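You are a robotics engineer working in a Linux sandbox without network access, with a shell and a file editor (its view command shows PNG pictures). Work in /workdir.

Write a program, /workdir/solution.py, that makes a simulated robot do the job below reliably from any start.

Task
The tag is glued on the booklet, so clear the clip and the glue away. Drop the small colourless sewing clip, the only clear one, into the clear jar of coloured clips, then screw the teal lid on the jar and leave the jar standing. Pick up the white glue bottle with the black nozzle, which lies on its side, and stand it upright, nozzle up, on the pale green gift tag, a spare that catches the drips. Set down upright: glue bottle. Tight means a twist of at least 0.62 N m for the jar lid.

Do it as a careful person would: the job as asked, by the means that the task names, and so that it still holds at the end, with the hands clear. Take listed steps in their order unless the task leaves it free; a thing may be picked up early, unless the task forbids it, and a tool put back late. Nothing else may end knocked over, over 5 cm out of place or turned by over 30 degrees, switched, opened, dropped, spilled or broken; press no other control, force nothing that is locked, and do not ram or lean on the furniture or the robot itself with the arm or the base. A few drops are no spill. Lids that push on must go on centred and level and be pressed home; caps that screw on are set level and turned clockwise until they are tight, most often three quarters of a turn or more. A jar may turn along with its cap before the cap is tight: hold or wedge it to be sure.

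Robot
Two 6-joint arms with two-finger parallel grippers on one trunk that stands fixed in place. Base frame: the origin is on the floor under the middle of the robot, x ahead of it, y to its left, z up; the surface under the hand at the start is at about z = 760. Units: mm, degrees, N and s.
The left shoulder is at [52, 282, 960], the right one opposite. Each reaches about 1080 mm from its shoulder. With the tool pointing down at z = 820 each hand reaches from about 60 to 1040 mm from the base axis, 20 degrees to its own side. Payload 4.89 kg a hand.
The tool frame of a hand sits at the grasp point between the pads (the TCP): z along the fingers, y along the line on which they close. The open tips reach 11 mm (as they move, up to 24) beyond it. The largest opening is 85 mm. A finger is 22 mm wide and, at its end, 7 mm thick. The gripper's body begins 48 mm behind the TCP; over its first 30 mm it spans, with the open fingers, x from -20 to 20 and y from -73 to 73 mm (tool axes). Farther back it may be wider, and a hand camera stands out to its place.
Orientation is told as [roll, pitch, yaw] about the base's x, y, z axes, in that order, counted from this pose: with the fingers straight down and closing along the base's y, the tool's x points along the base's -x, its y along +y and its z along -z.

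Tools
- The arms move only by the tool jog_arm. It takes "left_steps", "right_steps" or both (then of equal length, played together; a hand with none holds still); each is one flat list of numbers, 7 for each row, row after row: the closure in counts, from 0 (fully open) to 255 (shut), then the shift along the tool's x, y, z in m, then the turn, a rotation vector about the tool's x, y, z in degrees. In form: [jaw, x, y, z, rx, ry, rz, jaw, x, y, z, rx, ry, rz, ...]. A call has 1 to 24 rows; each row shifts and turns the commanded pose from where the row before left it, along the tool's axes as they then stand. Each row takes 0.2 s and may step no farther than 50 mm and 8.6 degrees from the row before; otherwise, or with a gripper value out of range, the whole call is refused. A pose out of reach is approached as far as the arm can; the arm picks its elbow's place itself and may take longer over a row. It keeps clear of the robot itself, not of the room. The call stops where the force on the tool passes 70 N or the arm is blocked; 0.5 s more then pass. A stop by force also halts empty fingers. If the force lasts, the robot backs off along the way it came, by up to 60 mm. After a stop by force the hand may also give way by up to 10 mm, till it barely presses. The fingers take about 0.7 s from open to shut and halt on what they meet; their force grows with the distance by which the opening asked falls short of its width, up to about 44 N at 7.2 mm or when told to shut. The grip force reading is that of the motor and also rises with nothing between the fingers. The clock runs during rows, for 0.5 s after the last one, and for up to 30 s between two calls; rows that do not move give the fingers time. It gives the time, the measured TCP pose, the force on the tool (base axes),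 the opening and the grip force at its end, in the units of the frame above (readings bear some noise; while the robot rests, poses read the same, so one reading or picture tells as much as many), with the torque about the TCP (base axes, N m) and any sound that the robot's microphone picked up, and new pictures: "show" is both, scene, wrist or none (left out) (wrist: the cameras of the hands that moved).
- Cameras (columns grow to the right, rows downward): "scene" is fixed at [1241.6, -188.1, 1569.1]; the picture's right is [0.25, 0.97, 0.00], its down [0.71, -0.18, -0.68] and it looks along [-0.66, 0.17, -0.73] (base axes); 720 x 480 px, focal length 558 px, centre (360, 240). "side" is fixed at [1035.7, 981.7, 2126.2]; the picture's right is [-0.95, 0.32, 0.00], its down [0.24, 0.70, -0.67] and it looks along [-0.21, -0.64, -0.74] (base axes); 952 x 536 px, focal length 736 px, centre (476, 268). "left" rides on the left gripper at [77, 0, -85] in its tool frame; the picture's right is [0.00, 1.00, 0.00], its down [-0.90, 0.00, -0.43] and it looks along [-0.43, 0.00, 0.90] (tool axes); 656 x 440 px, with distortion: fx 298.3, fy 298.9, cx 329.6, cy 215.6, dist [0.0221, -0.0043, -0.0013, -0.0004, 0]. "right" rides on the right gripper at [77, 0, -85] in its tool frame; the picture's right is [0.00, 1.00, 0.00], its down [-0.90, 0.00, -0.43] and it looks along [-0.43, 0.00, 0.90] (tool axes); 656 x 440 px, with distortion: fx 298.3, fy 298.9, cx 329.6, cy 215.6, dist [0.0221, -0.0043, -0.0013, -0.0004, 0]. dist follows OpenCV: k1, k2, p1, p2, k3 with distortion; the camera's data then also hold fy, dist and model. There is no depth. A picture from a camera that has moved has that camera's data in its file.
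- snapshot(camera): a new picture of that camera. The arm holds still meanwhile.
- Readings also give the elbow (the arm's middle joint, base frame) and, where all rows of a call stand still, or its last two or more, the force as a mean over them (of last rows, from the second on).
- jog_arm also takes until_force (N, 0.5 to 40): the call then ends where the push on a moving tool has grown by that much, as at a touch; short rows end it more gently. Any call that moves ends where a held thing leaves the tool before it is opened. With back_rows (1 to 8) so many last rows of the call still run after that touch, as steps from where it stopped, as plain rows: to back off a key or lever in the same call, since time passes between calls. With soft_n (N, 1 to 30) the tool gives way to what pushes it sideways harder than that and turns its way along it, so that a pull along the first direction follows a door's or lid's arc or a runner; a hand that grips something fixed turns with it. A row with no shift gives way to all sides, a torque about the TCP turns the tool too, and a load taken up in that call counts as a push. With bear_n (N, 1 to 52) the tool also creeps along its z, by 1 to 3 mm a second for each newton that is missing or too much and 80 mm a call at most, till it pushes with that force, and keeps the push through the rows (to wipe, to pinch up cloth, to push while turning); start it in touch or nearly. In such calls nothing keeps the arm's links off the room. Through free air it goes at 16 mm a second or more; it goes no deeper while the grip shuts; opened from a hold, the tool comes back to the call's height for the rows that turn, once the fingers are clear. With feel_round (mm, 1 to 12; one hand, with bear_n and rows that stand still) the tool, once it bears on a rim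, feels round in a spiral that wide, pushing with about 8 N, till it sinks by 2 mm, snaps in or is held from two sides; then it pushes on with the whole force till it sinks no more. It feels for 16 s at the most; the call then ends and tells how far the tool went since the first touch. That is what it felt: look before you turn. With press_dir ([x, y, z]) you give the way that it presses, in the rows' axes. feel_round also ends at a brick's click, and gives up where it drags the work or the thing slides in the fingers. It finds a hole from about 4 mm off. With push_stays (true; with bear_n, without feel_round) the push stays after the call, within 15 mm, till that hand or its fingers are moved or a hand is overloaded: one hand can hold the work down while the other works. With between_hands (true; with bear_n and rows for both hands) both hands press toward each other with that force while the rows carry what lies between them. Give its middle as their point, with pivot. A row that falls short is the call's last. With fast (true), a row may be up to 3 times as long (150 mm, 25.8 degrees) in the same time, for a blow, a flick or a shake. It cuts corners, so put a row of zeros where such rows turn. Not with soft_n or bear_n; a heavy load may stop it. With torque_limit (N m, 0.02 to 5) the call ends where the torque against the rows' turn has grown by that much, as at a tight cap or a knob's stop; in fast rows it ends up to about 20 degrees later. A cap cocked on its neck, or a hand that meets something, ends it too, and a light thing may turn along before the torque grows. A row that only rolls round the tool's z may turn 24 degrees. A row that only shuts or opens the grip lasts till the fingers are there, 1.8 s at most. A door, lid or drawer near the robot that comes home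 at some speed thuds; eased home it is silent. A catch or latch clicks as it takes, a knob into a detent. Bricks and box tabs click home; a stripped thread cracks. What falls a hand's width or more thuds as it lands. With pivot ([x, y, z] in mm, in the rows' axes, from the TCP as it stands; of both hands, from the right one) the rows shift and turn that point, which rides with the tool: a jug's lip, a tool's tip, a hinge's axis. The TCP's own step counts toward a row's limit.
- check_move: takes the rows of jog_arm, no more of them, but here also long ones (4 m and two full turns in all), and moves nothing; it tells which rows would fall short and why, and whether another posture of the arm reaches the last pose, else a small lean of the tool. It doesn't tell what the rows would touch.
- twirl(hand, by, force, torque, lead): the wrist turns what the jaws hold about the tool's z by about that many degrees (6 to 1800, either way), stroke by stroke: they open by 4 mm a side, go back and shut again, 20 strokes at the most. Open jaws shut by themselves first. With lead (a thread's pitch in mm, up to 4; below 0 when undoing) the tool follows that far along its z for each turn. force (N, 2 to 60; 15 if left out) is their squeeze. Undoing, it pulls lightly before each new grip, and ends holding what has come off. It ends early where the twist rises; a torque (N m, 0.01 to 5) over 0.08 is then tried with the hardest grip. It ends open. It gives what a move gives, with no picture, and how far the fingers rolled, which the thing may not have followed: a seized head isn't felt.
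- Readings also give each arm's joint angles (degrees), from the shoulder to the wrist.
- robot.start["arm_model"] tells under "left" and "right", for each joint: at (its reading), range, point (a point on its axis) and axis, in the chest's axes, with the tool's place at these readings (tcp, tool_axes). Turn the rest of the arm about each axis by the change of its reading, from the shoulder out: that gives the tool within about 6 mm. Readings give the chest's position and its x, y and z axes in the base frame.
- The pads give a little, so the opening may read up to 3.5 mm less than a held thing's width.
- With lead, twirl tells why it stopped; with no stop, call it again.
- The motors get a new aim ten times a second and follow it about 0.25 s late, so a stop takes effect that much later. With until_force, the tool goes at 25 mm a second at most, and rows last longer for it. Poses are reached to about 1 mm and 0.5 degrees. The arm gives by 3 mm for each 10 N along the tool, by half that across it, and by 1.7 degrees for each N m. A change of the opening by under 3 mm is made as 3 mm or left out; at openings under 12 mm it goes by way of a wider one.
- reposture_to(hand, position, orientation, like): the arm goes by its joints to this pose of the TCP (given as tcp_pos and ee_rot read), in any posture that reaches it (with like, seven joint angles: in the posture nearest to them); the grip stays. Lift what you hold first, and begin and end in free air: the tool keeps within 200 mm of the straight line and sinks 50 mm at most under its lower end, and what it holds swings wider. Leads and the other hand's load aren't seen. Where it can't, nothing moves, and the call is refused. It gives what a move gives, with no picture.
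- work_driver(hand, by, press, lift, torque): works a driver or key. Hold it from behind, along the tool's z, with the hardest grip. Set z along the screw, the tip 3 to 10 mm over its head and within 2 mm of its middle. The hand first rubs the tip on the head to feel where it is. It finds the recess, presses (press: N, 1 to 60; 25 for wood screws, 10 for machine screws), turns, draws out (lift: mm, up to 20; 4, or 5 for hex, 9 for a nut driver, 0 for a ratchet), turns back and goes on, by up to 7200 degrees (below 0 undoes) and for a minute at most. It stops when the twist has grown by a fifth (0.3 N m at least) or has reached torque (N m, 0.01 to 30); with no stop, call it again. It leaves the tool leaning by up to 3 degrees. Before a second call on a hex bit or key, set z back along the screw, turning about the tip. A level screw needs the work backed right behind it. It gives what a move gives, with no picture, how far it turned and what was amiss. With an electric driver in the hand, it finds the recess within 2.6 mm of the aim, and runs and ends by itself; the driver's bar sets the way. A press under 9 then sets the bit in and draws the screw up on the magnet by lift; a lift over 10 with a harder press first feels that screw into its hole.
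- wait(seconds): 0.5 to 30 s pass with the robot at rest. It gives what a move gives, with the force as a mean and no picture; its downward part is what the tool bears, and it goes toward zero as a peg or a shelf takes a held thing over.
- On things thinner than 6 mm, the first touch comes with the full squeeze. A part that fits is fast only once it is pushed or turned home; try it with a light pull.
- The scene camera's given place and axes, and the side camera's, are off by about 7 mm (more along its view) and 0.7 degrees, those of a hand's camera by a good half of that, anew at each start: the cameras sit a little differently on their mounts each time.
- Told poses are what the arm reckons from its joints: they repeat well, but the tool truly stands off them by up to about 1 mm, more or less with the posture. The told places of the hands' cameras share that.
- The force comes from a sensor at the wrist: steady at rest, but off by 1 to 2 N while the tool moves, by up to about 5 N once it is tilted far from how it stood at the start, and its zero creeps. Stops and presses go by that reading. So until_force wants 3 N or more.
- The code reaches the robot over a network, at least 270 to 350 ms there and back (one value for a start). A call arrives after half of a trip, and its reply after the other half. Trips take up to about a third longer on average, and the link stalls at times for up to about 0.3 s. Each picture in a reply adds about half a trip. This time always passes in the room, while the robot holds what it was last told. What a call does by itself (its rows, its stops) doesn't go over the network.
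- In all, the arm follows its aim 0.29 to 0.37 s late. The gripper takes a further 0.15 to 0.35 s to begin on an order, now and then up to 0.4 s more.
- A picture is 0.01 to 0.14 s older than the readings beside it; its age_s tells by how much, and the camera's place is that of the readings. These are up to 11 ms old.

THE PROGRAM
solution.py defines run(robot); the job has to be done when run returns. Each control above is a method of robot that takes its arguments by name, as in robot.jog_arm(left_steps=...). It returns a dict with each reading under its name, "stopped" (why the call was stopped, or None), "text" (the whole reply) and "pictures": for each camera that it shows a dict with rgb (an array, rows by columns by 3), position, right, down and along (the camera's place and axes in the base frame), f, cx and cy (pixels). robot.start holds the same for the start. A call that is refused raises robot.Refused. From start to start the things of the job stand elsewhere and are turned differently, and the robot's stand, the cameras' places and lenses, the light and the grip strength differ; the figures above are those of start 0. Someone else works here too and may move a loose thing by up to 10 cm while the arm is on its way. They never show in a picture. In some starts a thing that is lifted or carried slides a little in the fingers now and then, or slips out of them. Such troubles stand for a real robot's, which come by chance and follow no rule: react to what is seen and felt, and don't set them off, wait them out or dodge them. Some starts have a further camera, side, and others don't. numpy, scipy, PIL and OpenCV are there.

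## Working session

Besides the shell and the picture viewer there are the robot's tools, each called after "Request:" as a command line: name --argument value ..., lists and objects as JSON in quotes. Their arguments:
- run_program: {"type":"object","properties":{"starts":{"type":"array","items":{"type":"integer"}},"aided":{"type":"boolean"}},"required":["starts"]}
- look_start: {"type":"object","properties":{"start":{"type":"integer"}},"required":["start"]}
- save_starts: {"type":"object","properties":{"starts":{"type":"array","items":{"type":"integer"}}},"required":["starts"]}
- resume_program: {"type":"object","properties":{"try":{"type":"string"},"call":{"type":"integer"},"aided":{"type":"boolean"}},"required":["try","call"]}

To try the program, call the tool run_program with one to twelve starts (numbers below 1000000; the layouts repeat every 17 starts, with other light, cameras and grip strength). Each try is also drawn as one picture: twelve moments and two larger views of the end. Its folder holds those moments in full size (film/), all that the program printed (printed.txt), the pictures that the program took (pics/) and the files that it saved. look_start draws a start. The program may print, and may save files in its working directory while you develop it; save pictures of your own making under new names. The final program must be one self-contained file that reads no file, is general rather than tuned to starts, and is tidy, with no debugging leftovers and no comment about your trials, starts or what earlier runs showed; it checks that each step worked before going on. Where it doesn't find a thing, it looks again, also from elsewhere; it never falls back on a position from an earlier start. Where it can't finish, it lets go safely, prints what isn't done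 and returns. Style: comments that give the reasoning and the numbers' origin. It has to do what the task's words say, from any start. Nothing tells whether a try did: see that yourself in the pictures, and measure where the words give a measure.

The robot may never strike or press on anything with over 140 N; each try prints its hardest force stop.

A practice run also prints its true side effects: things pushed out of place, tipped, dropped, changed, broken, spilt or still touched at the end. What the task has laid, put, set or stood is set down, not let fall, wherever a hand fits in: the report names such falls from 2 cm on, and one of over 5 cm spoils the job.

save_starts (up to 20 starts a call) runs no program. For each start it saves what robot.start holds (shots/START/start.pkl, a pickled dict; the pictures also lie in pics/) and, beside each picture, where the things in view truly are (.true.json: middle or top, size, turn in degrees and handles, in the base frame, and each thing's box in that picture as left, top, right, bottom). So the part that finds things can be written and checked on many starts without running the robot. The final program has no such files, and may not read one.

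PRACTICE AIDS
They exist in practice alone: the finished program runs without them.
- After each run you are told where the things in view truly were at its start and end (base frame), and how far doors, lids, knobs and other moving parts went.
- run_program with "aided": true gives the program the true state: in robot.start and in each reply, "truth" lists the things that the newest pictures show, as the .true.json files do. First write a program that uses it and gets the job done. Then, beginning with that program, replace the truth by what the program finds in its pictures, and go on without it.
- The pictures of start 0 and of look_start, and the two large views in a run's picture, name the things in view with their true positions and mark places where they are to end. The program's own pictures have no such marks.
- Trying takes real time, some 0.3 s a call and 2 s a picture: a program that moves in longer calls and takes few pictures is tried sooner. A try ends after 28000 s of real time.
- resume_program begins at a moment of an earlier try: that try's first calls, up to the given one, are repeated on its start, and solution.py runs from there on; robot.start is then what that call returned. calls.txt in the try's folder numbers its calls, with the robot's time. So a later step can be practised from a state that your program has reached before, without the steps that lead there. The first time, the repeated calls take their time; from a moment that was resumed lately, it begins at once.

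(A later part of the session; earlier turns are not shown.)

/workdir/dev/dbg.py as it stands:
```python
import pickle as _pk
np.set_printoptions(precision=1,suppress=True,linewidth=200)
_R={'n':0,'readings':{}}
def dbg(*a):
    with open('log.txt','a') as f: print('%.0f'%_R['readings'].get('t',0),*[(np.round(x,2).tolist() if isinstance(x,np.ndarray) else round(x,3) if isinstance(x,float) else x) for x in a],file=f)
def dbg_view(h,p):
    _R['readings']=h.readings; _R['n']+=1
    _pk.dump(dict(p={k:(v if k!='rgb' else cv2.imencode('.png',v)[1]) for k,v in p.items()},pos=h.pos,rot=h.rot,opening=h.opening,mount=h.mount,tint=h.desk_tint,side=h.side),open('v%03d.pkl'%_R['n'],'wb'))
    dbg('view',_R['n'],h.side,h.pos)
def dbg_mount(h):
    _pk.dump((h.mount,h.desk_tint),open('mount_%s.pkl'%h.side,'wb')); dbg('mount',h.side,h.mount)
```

Request:
run_program --starts '[28,29,30,31,32,33]'

```text
start 28: the program ran to its end; ended at 607 s after 329 calls; force stops 0; side effects: none; picture: runs/017_start28/film.png
truly, at the start (base frame, mm): sewing clip middle [862.0, 205.0, 765.0], turned -73.0 degrees; clip jar middle [750.0, 30.0, 793.0], turned -90.0 degrees; glue bottle middle [951.0, 14.0, 782.0], turned 146.0 degrees; plain gift tag middle [571.0, -294.0, 760.0], turned 47.0 degrees; tag end middle [591.0, -312.0, 760.0], turned to 0.0 degrees (shut 0.0, open 80.0); jar lid middle [750.0, 160.0, 766.0], turned -90.0 degrees; clip jaw middle [749.0, 26.0, 789.0], turned to -0.0 degrees (shut 0.0, open 32.0); sewing clip middle [752.0, 28.0, 789.0], turned -90.0 degrees; clip jaw middle [752.0, 22.0, 779.0], turned to -0.0 degrees (shut 0.0, open 32.0); sewing clip middle [750.0, 25.0, 779.0], turned 0.0 degrees; clip jaw middle [737.0, 28.0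, 769.0], turned to -0.0 degrees (shut 0.0, open 32.0); clip jaw middle [752.0, 35.0, 779.0], turned to -0.0 degrees (shut 0.0, open 32.0); sewing clip middle [750.0, 38.0, 779.0], turned 0.0 degrees; clip jaw middle [762.0, 28.0, 769.0], turned to -0.0 degrees (shut 0.0, open 32.0); sewing clip middle [764.0, 30.0, 769.0], turned -90.0 degrees
truly, at the end (base frame, mm): sewing clip middle [732.0, 26.0, 777.0], turned -173.0 degrees; clip jar middle [749.0, 29.0, 793.0], turned -88.0 degrees; glue bottle middle [575.0, -301.0, 835.0], turned 143.0 degrees; plain gift tag middle [571.0, -294.0, 760.0], turned 47.0 degrees; tag end middle [591.0, -312.0, 760.0], turned to 0.0 degrees (shut 0.0, open 80.0)
truly, parts that move: tag end turns from 0 (shut) to 80 (open) degrees: 0 at the start, 0 to 0.2 on the way, 0 at the end; clip jaw turns from 0 (shut) to 32 (open) degrees: -0 at the start, -0 to -0 on the way, -0 at the end; clip jaw turns from 0 (shut) to 32 (open) degrees: -0 at the start, -0 to -0 on the way, -0 at the end; clip jaw turns from 0 (shut) to 32 (open) degrees: -0 at the start, -0 to -0 on the way, -0 at the end; clip jaw turns from 0 (shut) to 32 (open) degrees: -0 at the start, -0 to -0 on the way, -0 at the end; clip jaw turns from 0 (shut) to 32 (open) degrees: -0 at the start, -0 to -0 on the way, -0 at the end; clip jaw turns from 0 (shut) to 32 (open) degrees: -0 at the start, -0 to -0 on the way, -0 at the end; tin lid turns from 0 (shut) to 115 (open) degrees: -0 at the start, -0 to -0 on the way, -0 at the end
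Could not drop the clear clip into the jar: the left arm was stopped: practice drop.
Could not screw the lid on the jar: the left arm was stopped in row 4 (left hand): the held thing left the tool; the commanded pose is now the measured one.
Could not stand the glue bottle on the green tag: the right arm was stopped: practice drop.
Could not stand the glue bottle on the green tag: the right arm was stopped in row 6 (right hand): the held thing left the tool; the commanded pose is now the measured one.
Could not stand the glue bottle on the green tag: the left arm was stopped: practice drop.
Done.

start 29: the program ran to its end; ended at 1039 s after 450 calls; force stops 0; side effects: none; picture: runs/017_start29/film.png
truly, at the start (base frame, mm): sewing clip middle [871.0, 45.0, 765.0], turned -96.0 degrees; clip jar middle [750.0, 30.0, 793.0], turned -90.0 degrees; glue bottle middle [951.0, 14.0, 782.0], turned 146.0 degrees; plain gift tag middle [589.0, -91.0, 760.0], turned -4.0 degrees; tag end middle [587.0, -118.0, 760.0], turned to 0.0 degrees (shut 0.0, open 80.0); jar lid middle [750.0, 160.0, 766.0], turned -90.0 degrees; clip jaw middle [749.0, 26.0, 789.0], turned to -0.0 degrees (shut 0.0, open 32.0); sewing clip middle [752.0, 28.0, 789.0], turned -90.0 degrees; clip jaw middle [752.0, 22.0, 779.0], turned to -0.0 degrees (shut 0.0, open 32.0); sewing clip middle [750.0, 38.0, 779.0], turned 0.0 degrees
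truly, at the end (base frame, mm): sewing clip middle [735.0, 24.0, 767.0], turned 121.0 degrees; clip jar middle [749.0, 33.0, 793.0], turned -85.0 degrees; glue bottle middle [951.0, 14.0, 782.0], turned 146.0 degrees; plain gift tag middle [589.0, -91.0, 760.0], turned -4.0 degrees; tag end middle [587.0, -118.0, 760.0], turned to 0.0 degrees (shut 0.0, open 80.0); jar lid middle [757.0, 160.0, 766.0], turned -73.0 degrees
truly, parts that move: tag end turns from 0 (shut) to 80 (open) degrees: 0 at the start, 0 to 0 on the way, 0 at the end; clip jaw turns from 0 (shut) to 32 (open) degrees: -0 at the start, -0 to -0 on the way, -0 at the end; clip jaw turns from 0 (shut) to 32 (open) degrees: -0 at the start, -0 to -0 on the way, -0 at the end; clip jaw turns from 0 (shut) to 32 (open) degrees: -0 at the start, -0 to -0 on the way, -0 at the end; clip jaw turns from 0 (shut) to 32 (open) degrees: -0 at the start, -0 to -0 on the way, -0 at the end; clip jaw turns from 0 (shut) to 32 (open) degrees: -0 at the start, -0 to -0 on the way, -0 at the end; clip jaw turns from 0 (shut) to 32 (open) degrees: -0 at the start, -0 to -0 on the way, -0 at the end; clip jaw turns from 0 (shut) to 32 (open) degrees: -0 at the start, -0 to -0 on the way, -0 at the end
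Could not drop the clear clip into the jar: the left arm was stopped: practice drop.
Could not drop the clear clip into the jar: the fingers shut to 0 mm, which is not the clip.
Could not screw the lid on the jar: the left arm was stopped: practice drop.
Could not screw the lid on the jar: the lid does not find the jar's neck.
Could not screw the lid on the jar: the lid does not find the jar's neck.
Could not screw the lid on the jar: the lid does not find the jar's neck.
Could not screw the lid on the jar: the lid does not find the jar's neck.
Could not screw the lid on the jar: the lid does not find the jar's neck.
Not done: screw the lid on the jar; stand the glue bottle on the green tag.

start 30: the program ran to its end; ended at 1133 s after 520 calls; force stops 0; side effects: none; picture: runs/017_start30/film.png
truly, at the start (base frame, mm): sewing clip middle [911.0, 171.0, 765.0], turned -132.0 degrees; clip jar middle [800.0, 30.0, 793.0], turned -90.0 degrees; glue bottle middle [1001.0, 14.0, 782.0], turned 146.0 degrees; plain gift tag middle [774.0, -271.0, 760.0], turned 157.0 degrees; tag end middle [784.0, -246.0, 760.0], turned to 0.0 degrees (shut 0.0, open 80.0); jar lid middle [800.0, 160.0, 766.0], turned -90.0 degrees; sewing clip middle [800.0, 38.0, 779.0], turned 0.0 degrees; clip jaw middle [799.0, 26.0, 789.0], turned to -0.0 degrees (shut 0.0, open 32.0); sewing clip middle [802.0, 28.0, 789.0], turned -90.0 degrees; clip jaw middle [802.0, 35.0, 779.0], turned to -0.0 degrees (shut 0.0, open 32.0); clip jaw middle [802.0, 22.0, 779.0], turned to -0.0 degrees (shut 0.0, open 32.0); sewing clip middle [800.0, 25.0, 779.0], turned 0.0 degrees; sewing clip middle [789.0, 30.0, 769.0], turned -90.0 degrees; clip jaw middle [787.0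, 28.0, 769.0], turned to -0.0 degrees (shut 0.0, open 32.0); clip jaw middle [910.0, 169.0, 767.0], turned to -0.0 degrees (shut 0.0, open 32.0); clip jaw middle [801.0, 32.0, 769.0], turned to -0.0 degrees (shut 0.0, open 32.0)
truly, at the end (base frame, mm): sewing clip middle [868.0, 106.0, 765.0], turned -134.0 degrees; clip jar middle [800.0, 29.0, 793.0], turned -86.0 degrees; glue bottle middle [1001.0, 14.0, 782.0], turned 146.0 degrees; plain gift tag middle [774.0, -271.0, 760.0], turned 157.0 degrees; tag end middle [784.0, -246.0, 760.0], turned to 0.0 degrees (shut 0.0, open 80.0)
truly, parts that move: tag end turns from 0 (shut) to 80 (open) degrees: 0 at the start, 0 to 0 on the way, 0 at the end; clip jaw turns from 0 (shut) to 32 (open) degrees: -0 at the start, -0 to -0 on the way, -0 at the end; clip jaw turns from 0 (shut) to 32 (open) degrees: -0 at the start, -0 to -0 on the way, -0 at the end; clip jaw turns from 0 (shut) to 32 (open) degrees: -0 at the start, -0 to -0 on the way, -0 at the end; clip jaw turns from 0 (shut) to 32 (open) degrees: -0 at the start, -0 to -0 on the way, -0 at the end; clip jaw turns from 0 (shut) to 32 (open) degrees: -0 at the start, -0 to -0 on the way, -0 at the end; clip jaw turns from 0 (shut) to 32 (open) degrees: -0 at the start, -0 to -0 on the way, -0 at the end; clip jaw turns from 0 (shut) to 32 (open) degrees: -0 at the start, -0 to -0 on the way, -0 at the end
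Could not drop the clear clip into the jar: the left arm was stopped: practice drop.
Could not screw the lid on the jar: the left arm was stopped: practice drop.
Could not screw the lid on the jar: the lid does not find the jar's neck.
Could not screw the lid on the jar: the lid does not find the jar's neck.
Could not screw the lid on the jar: the lid does not find the jar's neck.
Could not screw the lid on the jar: the lid does not find the jar's neck.
Could not screw the lid on the jar: the lid does not find the jar's neck.
Not done: screw the lid on the jar; stand the glue bottle on the green tag.

start 31: the program ran to its end; ended at 1065 s after 465 calls; force stops 0; side effects: none; picture: runs/017_start31/film.png
truly, at the start (base frame, mm): sewing clip middle [873.0, 229.0, 765.0], turned -128.0 degrees; clip jar middle [750.0, 30.0, 793.0], turned -90.0 degrees; glue bottle middle [951.0, 14.0, 782.0], turned 146.0 degrees; plain gift tag middle [593.0, -83.0, 760.0], turned 137.0 degrees; tag end middle [612.0, -63.0, 760.0], turned to 0.0 degrees (shut 0.0, open 80.0); jar lid middle [750.0, 160.0, 766.0], turned -90.0 degrees; clip jaw middle [749.0, 26.0, 789.0], turned to -0.0 degrees (shut 0.0, open 32.0); sewing clip middle [752.0, 28.0, 789.0], turned -90.0 degrees; clip jaw middle [752.0, 22.0, 779.0], turned to -0.0 degrees (shut 0.0, open 32.0); sewing clip middle [750.0, 25.0, 779.0], turned 0.0 degrees
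truly, at the end (base frame, mm): 
truly, parts that move: tag end turns from 0 (shut) to 80 (open) degrees: 0 at the start, 0 to 0 on the way, 0 at the end; clip jaw turns from 0 (shut) to 32 (open) degrees: -0 at the start, -0 to -0 on the way, -0 at the end; clip jaw turns from 0 (shut) to 32 (open) degrees: -0 at the start, -0 to -0 on the way, -0 at the end; clip jaw turns from 0 (shut) to 32 (open) degrees: -0 at the start, -0 to -0 on the way, -0 at the end; clip jaw turns from 0 (shut) to 32 (open) degrees: -0 at the start, -0 to -0 on the way, -0 at the end; clip jaw turns from 0 (shut) to 32 (open) degrees: -0 at the start, -0 to -0 on the way, -0 at the end; clip jaw turns from 0 (shut) to 32 (open) degrees: -0 at the start, -0 to -0 on the way, -0 at the end; tin lid turns from 0 (shut) to 115 (open) degrees: -0 at the start, -0 to -0 on the way, -0 at the end
Could not drop the clear clip into the jar: the left arm was stopped: practice drop.
Could not screw the lid on the jar: the left arm was stopped: practice drop.
Could not screw the lid on the jar: the lid does not find the jar's neck.
Could not screw the lid on the jar: the lid does not find the jar's neck.
Could not screw the lid on the jar: the lid does not find the jar's neck.
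Could not screw the lid on the jar: the lid does not find the jar's neck.
Could not screw the lid on the jar: the lid does not find the jar's neck.
Not done: screw the lid on the jar; stand the glue bottle on the green tag.

start 32: the program ran to its end; ended at 1042 s after 442 calls; force stops 0; side effects: none; picture: runs/017_start32/film.png
truly, at the start (base frame, mm): sewing clip middle [920.0, 171.0, 765.0], turned -110.0 degrees; clip jar middle [800.0, 30.0, 793.0], turned -90.0 degrees; glue bottle middle [1001.0, 14.0, 782.0], turned 146.0 degrees; plain gift tag middle [731.0, -302.0, 760.0], turned 51.0 degrees; tag end middle [752.0, -319.0, 760.0], turned to 0.0 degrees (shut 0.0, open 80.0); clip jaw middle [799.0, 26.0, 789.0], turned to -0.0 degrees (shut 0.0, open 32.0); clip jaw middle [802.0, 22.0, 779.0], turned to -0.0 degrees (shut 0.0, open 32.0); sewing clip middle [800.0, 25.0, 779.0], turned 0.0 degrees; clip jaw middle [787.0, 28.0, 769.0], turned to -0.0 degrees (shut 0.0, open 32.0); clip jaw middle [802.0, 35.0, 779.0], turned to -0.0 degrees (shut 0.0, open 32.0)
truly, at the end (base frame, mm): sewing clip middle [782.0, 35.0, 787.0], turned 71.0 degrees; clip jar middle [798.0, 29.0, 793.0], turned -86.0 degrees; glue bottle middle [1001.0, 14.0, 782.0], turned 146.0 degrees; plain gift tag middle [731.0, -302.0, 760.0], turned 51.0 degrees; tag end middle [752.0, -319.0, 760.0], turned to 0.0 degrees (shut 0.0, open 80.0)
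truly, parts that move: tag end turns from 0 (shut) to 80 (open) degrees: 0 at the start, 0 to 0 on the way, 0 at the end; clip jaw turns from 0 (shut) to 32 (open) degrees: -0 at the start, -0 to -0 on the way, -0 at the end; clip jaw turns from 0 (shut) to 32 (open) degrees: -0 at the start, -0 to -0 on the way, -0 at the end; clip jaw turns from 0 (shut) to 32 (open) degrees: -0 at the start, -0 to -0 on the way, -0 at the end; clip jaw turns from 0 (shut) to 32 (open) degrees: -0 at the start, -0 to -0 on the way, -0 at the end; clip jaw turns from 0 (shut) to 32 (open) degrees: -0 at the start, -0 to -0 on the way, -0 at the end; clip jaw turns from 0 (shut) to 32 (open) degrees: 2 at the start, 2 to 2 on the way, 2 at the end; tin lid turns from 0 (shut) to 115 (open) degrees: -0 at the start, -0 to -0 on the way, -0 at the end
Could not drop the clear clip into the jar: the left arm was stopped: practice drop.
Could not screw the lid on the jar: the left arm was stopped: practice drop.
Could not screw the lid on the jar: the lid does not find the jar's neck.
Could not screw the lid on the jar: the lid does not find the jar's neck.
Could not screw the lid on the jar: the lid does not find the jar's neck.
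Could not screw the lid on the jar: the lid does not find the jar's neck.
Could not screw the lid on the jar: the lid does not find the jar's neck.
Not done: screw the lid on the jar; stand the glue bottle on the green tag.

start 33: the program ran to its end; ended at 1023 s after 464 calls; force stops 0; side effects: none; picture: runs/017_start33/film.png
truly, at the start (base frame, mm): sewing clip middle [850.0, 24.0, 765.0], turned -112.0 degrees; clip jar middle [750.0, 30.0, 793.0], turned -90.0 degrees; glue bottle middle [951.0, 14.0, 782.0], turned 146.0 degrees; plain gift tag middle [657.0, -307.0, 760.0], turned -39.0 degrees; jar lid middle [750.0, 160.0, 766.0], turned -90.0 degrees; clip jaw middle [749.0, 26.0, 789.0], turned to -0.0 degrees (shut 0.0, open 32.0); sewing clip middle [752.0, 28.0, 789.0], turned -90.0 degrees; sewing clip middle [750.0, 38.0, 779.0], turned 0.0 degrees; sewing clip middle [750.0, 25.0, 779.0], turned 0.0 degrees; clip jaw middle [737.0, 28.0, 769.0], turned to -0.0 degrees (shut 0.0, open 32.0); sewing clip middle [739.0, 30.0, 769.0], turned -90.0 degrees; tag end middle [640.0, -328.0, 760.0], turned to 0.0 degrees (shut 0.0, open 80.0); clip jaw middle [752.0, 22.0, 779.0], turned to -0.0 degrees (shut 0.0, open 32.0); clip jaw middle [762.0, 28.0, 769.0], turned to -0.0 degrees (shut 0.0, open 32.0); sewing clip middle [764.0, 30.0, 769.0], turned -90.0 degrees
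truly, at the end (base frame, mm): 
truly, parts that move: clip jaw turns from 0 (shut) to 32 (open) degrees: -0 at the start, -0 to -0 on the way, -0 at the end; clip jaw turns from 0 (shut) to 32 (open) degrees: -0 at the start, -0 to -0 on the way, -0 at the end; tag end turns from 0 (shut) to 80 (open) degrees: 0 at the start, 0 to 0 on the way, 0 at the end; clip jaw turns from 0 (shut) to 32 (open) degrees: -0 at the start, -0 to -0 on the way, -0 at the end; clip jaw turns from 0 (shut) to 32 (open) degrees: -0 at the start, -0 to -0 on the way, -0 at the end; clip jaw turns from 0 (shut) to 32 (open) degrees: -0 at the start, -0 to -0 on the way, -0 at the end; clip jaw turns from 0 (shut) to 32 (open) degrees: -0 at the start, -0 to -0 on the way, -0 at the end; tin lid turns from 0 (shut) to 115 (open) degrees: -0 at the start, -0 to -0 on the way, -0 at the end
Could not drop the clear clip into the jar: the fingers shut to 0 mm, which is not the clip.
Could not drop the clear clip into the jar: the left arm was stopped: practice drop.
Could not screw the lid on the jar: the left arm was stopped: practice drop.
Could not screw the lid on the jar: the lid does not find the jar's neck.
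Could not screw the lid on the jar: the lid does not find the jar's neck.
Could not screw the lid on the jar: the lid does not find the jar's neck.
Could not screw the lid on the jar: the lid does not find the jar's neck.
Could not screw the lid on the jar: the lid does not find the jar's neck.
Not done: screw the lid on the jar; stand the glue bottle on the green tag.
```

```bash
cd /workdir; cat dev/build.sh; ls dev runs | head -150; wc -l dev/p*.py
```

```text
#!/bin/bash
# build.sh [final] [extra.py] : joins the parts; without "final" the log calls stay in
cd /workdir
if [ "$1" = final ]; then cat dev/p[1-9]_*.py | grep -vE '^\s*dbg(_view|_mount)?\(' > solution.py
else cat dev/p1_*.py dev/dbg.py dev/p[2-9]_*.py $1 > solution.py; fi
python3 -m py_compile solution.py && wc -l solution.py
dev:
build.sh
core0.py
dbg.py
e1.py
e2.py
e3.py
e4.py
e5.py
e6.py
inj.py
kin.py
lg.sh
mont.py
mounts.pkl
off.py
p1_base.py
p2_arm.py
p3_view.py
p4_find.py
p5_hand.py
p6_job.py
sh.py
sum.py
t1.py
t10.py
t11.py
t12.py
t13.py
t14.py
t15.py
t16.py
t17.py
t18.py
t19.py
t2.py
t20.py
t21.py
t22.py
t23.py
t24.py
t25.py
t26.py
t27.py
t28.py
t3.py
t4.py
t5.py
t6.py
t7.py
t8.py
t9.py
x.py

runs:
002_start0
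003_start0
004_start0
005_start0
006_start0
007_start0
008_start0
009_start0
009_start1
009_start10
009_start11
009_start2
009_start3
009_start4
009_start5
009_start6
009_start7
009_start8
009_start9
010_start0
011_start0
012_start0
013_start0
014_start0
015_start0
015_start1
015_start2
016_start20
016_start21
016_start22
016_start23
016_start24
016_start25
016_start26
016_start27
017_start28
017_start29
017_start30
017_start31
017_start32
017_start33
   66 dev/p1_base.py
  186 dev/p2_arm.py
  146 dev/p3_view.py
  352 dev/p4_find.py
  138 dev/p5_hand.py
  629 dev/p6_job.py
 1517 total
```

```bash
cd /workdir; cat dev/p1_base.py dev/p2_arm.py dev/p3_view.py
```

```text
import contextlib
import itertools

import cv2
import numpy as np
from scipy import ndimage
from scipy.optimize import least_squares, minimize
from scipy.spatial.transform import Rotation

# Lengths are in mm, angles in degrees, forces in N, twists in N m; places are in the base frame.
DESK = 760.0                    # the desk top, as the task gives it
MAT = DESK + 2.0                # the cutting mat is 2 mm thick
UP = np.array([0.0, 0.0, 1.0])


class Trouble(Exception):
    """A step did not work; the message says what was seen or felt."""


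def unit(v):
    return np.asarray(v, float) / np.linalg.norm(v)


def heading(degrees):
    """The level direction at this angle from the base's x."""
    return np.array([np.cos(np.radians(degrees)), np.sin(np.radians(degrees)), 0.0])


def azimuth(v):
    return float(np.degrees(np.arctan2(v[1], v[0])))


def at(place, z):
    """The point at height z over a place."""
    return np.array([place[0], place[1], z], float)


def apart(a, b):
    """Distance of two places as seen from above."""
    return float(np.hypot(a[0] - b[0], a[1] - b[1]))


def upright(axis):
    return axis[2] > 0.7


def turn(axis, degrees):
    return cv2.Rodrigues(np.radians(degrees) * np.asarray(axis, float))[0]


def tool_axes(z, x):
    """Tool orientation with the fingers along z and the camera on the side of x."""
    z = unit(z)
    x = unit(x - z * np.dot(x, z))
    return np.column_stack([x, np.cross(z, x), z])


def pointing_down(yaw=0.0):
    return tool_axes(-UP, -heading(yaw))


def rotation_between(a, b):
    """Rotation vector in degrees, in the axes of a, that turns a into b."""
    return np.degrees(Rotation.from_matrix(a.T @ b).as_rotvec())


# ---------------------------------------------------------------------------------------------
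# The arms

# The fingers swing on links, so the tips reach farther past the TCP as they close. Measured by
# touching the desk: closure in counts, the opening it gives, and the tips' reach.
CLOSURES = [255, 230, 200, 150, 100, 50, 0]
OPENINGS = [0.0, 8.7, 18.3, 35.1, 52.5, 68.4, 85.2]
TIP_REACH = [24.1, 24.6, 24.5, 23.3, 20.7, 17.0, 11.0]
WIDE_OPEN = OPENINGS[-1]
ROW_SHIFT, ROW_TURN, ROWS_PER_CALL = 45.0, 8.0, 24      # just within what jog_arm allows


def tip_reach(opening):
    return float(np.interp(opening, OPENINGS, TIP_REACH))


class Arm:
    """One arm: its readings, its kinematic model and its moves."""

    def __init__(self, robot, readings, side):
        self.robot, self.readings, self.side = robot, readings, side
        self.outward = 1.0 if side == "left" else -1.0
        self.closure = 0
        model = robot.start["arm_model"][side]
        chest_axes = np.array(robot.start["chest axes"], float).T
        chest = np.array(robot.start["chest position"], float)
        self.used = [i for i, axis in enumerate(model["axis"]) if np.linalg.norm(axis) > 0.5]
        self.home = np.array(model["at"], float)[self.used]
        self.limits = np.array(model["range"], float)[self.used]
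        self.points = np.array(model["point"], float)[self.used] @ chest_axes.T + chest
        self.axes = [unit(chest_axes @ model["axis"][i]) for i in self.used]
        self.home_pos = chest_axes @ model["tcp"] + chest
        self.home_rot = Rotation.from_matrix(chest_axes @ np.array(model["tool_axes"]).T).as_matrix()

    def read(self, name):
        return np.array(self.readings[f"{self.side}_{name}"], float)

    @property
    def pos(self):
        return self.read("tcp_pos")

    @property
    def rot(self):
        return Rotation.from_euler("xyz", self.read("ee_rot"), degrees=True).as_matrix() @ pointing_down()

    @property
    def joints(self):
        return self.read("joint angles")[self.used]

    @property
    def opening(self):
        return float(self.read("opening"))

    def forward(self, joints):
        """Tool position and orientation, and each joint's point and axis, at these angles."""
        rot, shift, points, axes = np.eye(3), np.zeros(3), [], []
        for point, axis, angle in zip(self.points, self.axes, joints - self.home):
            points.append(rot @ point + shift)
            axes.append(rot @ axis)
            step = turn(axis, angle)
            shift = shift + rot @ (point - step @ point)
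            rot = rot @ step
        return rot @ self.home_pos + shift, rot @ self.home_rot, np.array(points), np.array(axes)

    def solve(self, pos, rot, seed=None):
        """Joint angles for a pose in the posture of the start, or None where it is out of easy reach.

        With a seed the hand's roll is followed on from there; without, it may go either way round.
        """
        joints = np.array(self.home if seed is None else seed, float)
        if seed is None:
            joints[5] += rotation_between(self.home_rot, tool_axes(-UP, rot[:, 0] - rot[:, 2] * rot[2, 0]))[2] \
                * np.sign(self.axes[5] @ self.home_rot[:, 2])
        for _ in range(40):
            p, r, points, axes = self.forward(joints)
            error = np.r_[pos - p, 300 * Rotation.from_matrix(rot @ r.T).as_rotvec()]    # 300 mm a radian
            if np.linalg.norm(error) < 0.2:
                break
            jacobian = np.vstack([np.cross(axes, p - points).T, 300 * axes.T])
            step = np.linalg.solve(jacobian.T @ jacobian + 25 * np.eye(6), jacobian.T @ error)
            joints += np.degrees(step) * min(1.0, 0.3 / np.abs(step).max())
            joints[:5] = np.clip(joints[:5], self.limits[:5, 0], self.limits[:5, 1])
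        else:
            return None
        if seed is None:
            joints[5] = (joints[5] + 180) % 360 - 180
        # Stay off the stops, the stretched elbow and the straight wrist, where small moves swing the arm.
        within = np.all(joints > self.limits[:, 0] + 4) and np.all(joints < self.limits[:, 1] - 4)
        easy = joints[2] > 16 and 14 < joints[4] < 166
        # The wrist's housings are 60 mm in radius and must pass over things 30 mm high.
        return joints if within and easy and points[3:5, 2].min() > DESK + 100 else None

    def reaches(self, *poses):
        """Joint angles at the first pose if the arm can go on from it through the others, else None."""
        first = joints = self.solve(*poses[0])
        for pose in poses[1:]:
            if joints is None:
                break
            joints = self.solve(*pose, seed=joints)
        return None if joints is None else first

    def jog(self, rows, **options):
        """Plays rows of [shift in mm, turn in degrees]; returns why it stopped early, or None."""
        for i in range(0, len(rows), ROWS_PER_CALL):
            flat = []
            for row in rows[i:i + ROWS_PER_CALL]:
                flat += [self.closure, *(float(v) / 1000 for v in row[:3]), *(float(v) for v in row[3:])]
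            self.readings.update(self.robot.jog_arm(**{f"{self.side}_steps": flat}, **options))
            if self.readings["stopped"]:
                return self.readings["stopped"]
        return None

    def rows_through(self, poses, step):
        """Rows from the present pose through these poses, straight from each to the next."""
        rows, pos, rot = [], self.pos, self.rot
        for next_pos, next_rot in poses:
            shift, spin = next_pos - pos, rotation_between(rot, next_rot)
            count = int(max(1, np.ceil(np.linalg.norm(shift) / step), np.ceil(np.linalg.norm(spin) / ROW_TURN)))
            for _ in range(count):
                rows.append([*(rot.T @ shift / count), *(spin / count)])
                rot = rot @ turn(spin / count, 1.0)
            pos = next_pos
        return rows

    def follow(self, poses, step):
        # Rows count from the commanded pose, which may be a degree off the measured one; after a long way
        # that leaves some mm, which a second call makes up.
        for allowed in (4.0, 6.0):
            stopped = self.jog(self.rows_through(poses, step))
            if stopped:
                raise Trouble(f"the {self.side} arm was {stopped}")
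            dbg("miss", self.pos - poses[-1][0], rotation_between(self.rot, poses[-1][1])) if np.linalg.norm(self.pos - poses[-1][0]) > 3 else 0
            if np.linalg.norm(self.pos - poses[-1][0]) < allowed:
                return
            poses = poses[-1:]
        raise Trouble(f"the {self.side} arm fell short of {np.round(poses[-1][0])}")

    def move(self, pos, rot=None, step=25.0):
        """A straight move; step is its speed in mm a row."""
        self.follow([(np.asarray(pos, float), self.rot if rot is None else rot)], step)

    def feel(self, pos, rot=None, force=4.0, step=3.0):
        """A slow straight move that ends at a touch; tells whether it touched."""
        pose = (np.asarray(pos, float), self.rot if rot is None else rot)
        return self.jog(self.rows_through([pose], step), until_force=force) is not None

    def swing(self, pos, rot, step=ROW_SHIFT):
        """A move through free air. The TCP goes straight; the tool turns as it would with the joints
        moving evenly, which takes it round the way that the joints' ranges allow."""
        goal = self.solve(pos, rot)
        if goal is None:
            raise Trouble(f"the {self.side} arm cannot reach {np.round(pos)}")
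        start, start_pos = self.joints, self.pos
        count = int(max(1, np.ceil(np.abs(goal - start).max() / 7), np.ceil(np.linalg.norm(pos - start_pos) / step)))
        poses = [(start_pos + (pos - start_pos) * k / count, self.forward(start + (goal - start) * k / count)[1])
                 for k in range(1, count)]
        self.follow(poses + [(np.asarray(pos, float), rot)], ROW_SHIFT)

    def overhead(self, pos, rot, over):
        """The point at height `over` above a pose; a little nearer the shoulder where the arm is too short for it."""
        inwards = heading(azimuth(self.points[0] - pos))
        points = (at(pos, over) + by * inwards for by in range(0, 100, 10))
        return next((point for point in points if self.solve(point, rot) is not None), at(pos, over))

    def rise(self, over, step=25.0):
        if self.pos[2] < over - 3:
            self.move(self.overhead(self.pos, self.rot, over), step=step)

    def travel(self, pos, rot, over, step=ROW_SHIFT):
        """Up to the height `over`, across, and down to the pose."""
        self.rise(over, step)
        if pos[2] < over:
            self.swing(self.overhead(pos, rot, over), rot, step)
            self.move(pos, rot, step=min(step, 25.0))
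        else:
            self.swing(pos, rot, step)

    def set_opening(self, opening):
        self.closure = int(round(np.interp(opening, OPENINGS, CLOSURES)))
        self.jog([[0] * 6])

    def park(self, over):
        """To the arm's own side, above the desk's near edge and out of the other arm's way."""
        self.travel(np.array([500.0, 380.0 * self.outward, DESK + 280]), pointing_down(), over)


# ---------------------------------------------------------------------------------------------
# Pictures

class View:
    """A hand camera's picture and the pose that it was taken from."""

    def __init__(self, picture, hand_pos, hand_rot, opening, mount):
        # Ratios of the colours don't change with the exposure, which swings widely from view to view.
        logs = np.log(cv2.GaussianBlur(np.asarray(picture["rgb"], np.float32), (0, 0), 0.7) + 4)
        self.red, self.blue = logs[..., 0] - logs[..., 1], logs[..., 2] - logs[..., 1]
        self.light = np.ascontiguousarray(logs[..., 1])
        self.lens = np.array([[picture["f"], 0, picture["cx"]],
                              [0, picture.get("fy", picture["f"]), picture["cy"]], [0, 0, 1]], float)
        self.distortion = np.array(picture.get("dist", [0] * 5), float)
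        self.hand_pos, self.hand_rot = hand_pos, hand_rot
        self.mount_at(mount)
        self.clear = np.ones(self.light.shape, np.uint8)
        self.hide_hand(opening)

    def mount_at(self, mount):
        """The mount is the camera's place and its rotation vector, both in the tool frame."""
        self.pos = self.hand_pos + self.hand_rot @ mount[:3]
        self.rot = self.hand_rot @ turn(mount[3:], 1.0)

    def balance(self, desk_tint):
        """Counts colours from the desk's, which takes out the cast of the light and the camera."""
        self.red -= desk_tint[0]
        self.blue -= desk_tint[1]

    def pixels(self, points):
        """Column and row of each point; far outside the picture for points that the lens doesn't take in."""
        local = (np.asarray(points, float) - self.pos) @ self.rot
        depth = np.maximum(local[..., 2], 1.0)
        x, y = np.clip(local[..., 0] / depth, -1.8, 1.8), np.clip(local[..., 1] / depth, -1.8, 1.8)
        k1, k2, p1, p2, k3 = self.distortion
        r2 = x * x + y * y
        radial = 1 + r2 * (k1 + r2 * (k2 + r2 * k3))
        x, y = (x * radial + 2 * p1 * x * y + p2 * (r2 + 2 * x * x),
                y * radial + p1 * (r2 + 2 * y * y) + 2 * p2 * x * y)
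        return np.stack([x, y], -1) * self.lens.diagonal()[:2] + self.lens[:2, 2]

    def on_level(self, pixels, z):
        """Where the rays through these pixels meet the level z."""
        flat = cv2.undistortPoints(np.asarray(pixels, float).reshape(-1, 1, 2), self.lens, self.distortion)[:, 0]
        rays = np.column_stack([flat, np.ones(len(flat))]) @ self.rot.T
        return self.pos + rays * ((z - self.pos[2]) / rays[:, 2:])

    def hide(self, points):
        """Takes what a convex body hides off the mask of clear pixels."""
        cv2.fillConvexPoly(self.clear, cv2.convexHull(self.pixels(points).astype(np.int32)), 0)

    def hide_hand(self, opening):
        """Masks the palm and each finger, from tip to knuckle."""
        inner, tip = opening / 2 - 3, tip_reach(opening) + 3
        parts = [[(x, y, -48) for x in (-24, 24) for y in (-75, 75)]]
        for side in (-1, 1):
            parts.append([(x, side * y, z) for x in (-14, 14) for y in (inner, inner + 14) for z in (tip, tip - 45)])
            parts.append([(x, side * y, z) for x in (-22, 22)
                          for y, z in ((inner - 4, tip - 40), (inner + 28, tip - 40), (80, -30), (80, -60), (5, -60))])
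        for part in parts:
            self.hide(self.hand_pos + np.array(part) @ self.hand_rot.T)

    def sample(self, points):
        """Red, blue and light at a two-dimensional array of points, and which of them are in sight."""
        where = self.pixels(points).astype(np.float32)
        red, blue, light, clear = (cv2.remap(image, where, None, cv2.INTER_LINEAR)
                                   for image in (self.red, self.blue, self.light, self.clear * 255))
        return red, blue, light, clear == 255


class Plan:
    """A square of a level as a view shows it, redrawn from straight above with `cell` mm to the pixel.

    Rows run along the base's x and columns along its y. What lies in that level has its true size.
    """

    def __init__(self, view, middle, half, z, cell=1.0):
        self.view, self.z, self.cell = view, z, cell
        self.corner = np.asarray(middle[:2], float) - half
        rows, columns = np.mgrid[:int(2 * half / cell) + 1, :int(2 * half / cell) + 1]
        self.points = self.place(np.stack([columns, rows], -1))
        self.red, self.blue, self.light, self.seen = view.sample(self.points)

    def place(self, pixels):
        flat = self.corner + self.cell * np.asarray(pixels, float)[..., ::-1]
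        return np.concatenate([flat, np.full(flat.shape[:-1] + (1,), self.z)], -1)


def find_mount(views, told):
    """A camera's true mount, from views of the mat with the hand turned different ways.

    The told mount is off by some 4 mm, too much for a clip 10 mm wide or a lid with under 1 mm of play.
    With the true one all views put each mark of the mat's print in the same place.
    """
    mount = told
    for search in (26, 5):      # mm: first twice the worst error, then only what is left of it
        for view in views:
            view.mount_at(mount)
        plans = [Plan(view, (880.0, 0.0), 260, MAT) for view in views]
        pairs = [(a.view, b.view, *common_marks(a, b, search)) for a, b in itertools.combinations(plans, 2)]
        pairs = [pair for pair in pairs if len(pair[2])]
        if len(pairs) < 2:
            raise Trouble("the views have too little in common to check the camera's mount")

        def misses(trial):
            for view in views:
                view.mount_at(trial)
            apart_by = [(a.on_level(in_a, MAT) - b.on_level(in_b, MAT))[:, :2].ravel() for a, b, in_a, in_b in pairs]
            return np.r_[np.concatenate(apart_by), (trial - told) / [8, 8, 8, 0.8, 0.8, 0.8]]

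        for tolerance in (4.0, 1.0, 0.3):       # marks on things that stand above the mat drop out
            mount = least_squares(misses, mount, loss="cauchy", f_scale=tolerance).x
    if np.sum(np.abs(misses(mount)) < 0.6) < 60:
        raise Trouble("the views do not agree on the camera's mount")
    return mount


def common_marks(a, b, search):
    """Pixels, in the views of the two plans, of patches that both show; a patch counts only if it is unlike
    its surroundings, which rules out the bare grid."""
    half = 16
    grey_a, grey_b = (cv2.GaussianBlur(plan.light - 4.5, (0, 0), 0.8) for plan in (a, b))
    both = ndimage.minimum_filter(a.seen & b.seen, 2 * half + 9, mode="constant")
    edge = half + search
    both[:edge], both[-edge:], both[:, :edge], both[:, -edge:] = False, False, False, False
    corners = cv2.goodFeaturesToTrack(grey_a, 150, 0.01, 12, mask=both.astype(np.uint8), blockSize=11)
    in_a, in_b = [], []
    for x, y in [] if corners is None else corners[:, 0].astype(int):
        likeness = cv2.matchTemplate(grey_b[y - edge:y + edge + 1, x - edge:x + edge + 1],
                                     grey_a[y - half:y + half + 1, x - half:x + half + 1], cv2.TM_CCOEFF_NORMED)
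        _, best, _, (i, j) = cv2.minMaxLoc(likeness)
        if best < 0.8 or not (0 < i < 2 * search and 0 < j < 2 * search):
            continue
        shift = [i - search + vertex(likeness[j, i - 1:i + 2]), j - search + vertex(likeness[j - 1:j + 2, i])]
        likeness[max(j - 4, 0):j + 5, max(i - 4, 0):i + 5] = 0
        if likeness.max() < best - 0.05:
            in_a.append(a.view.pixels(a.place((x, y))))
            in_b.append(b.view.pixels(b.place(np.add((x, y), shift))))
    return in_a, in_b


def vertex(three):
    """Offset from the middle one of three values to the top of the parabola through them."""
    return float(0.5 * (three[0] - three[2]) / min(three[0] - 2 * three[1] + three[2], -1e-9))
```

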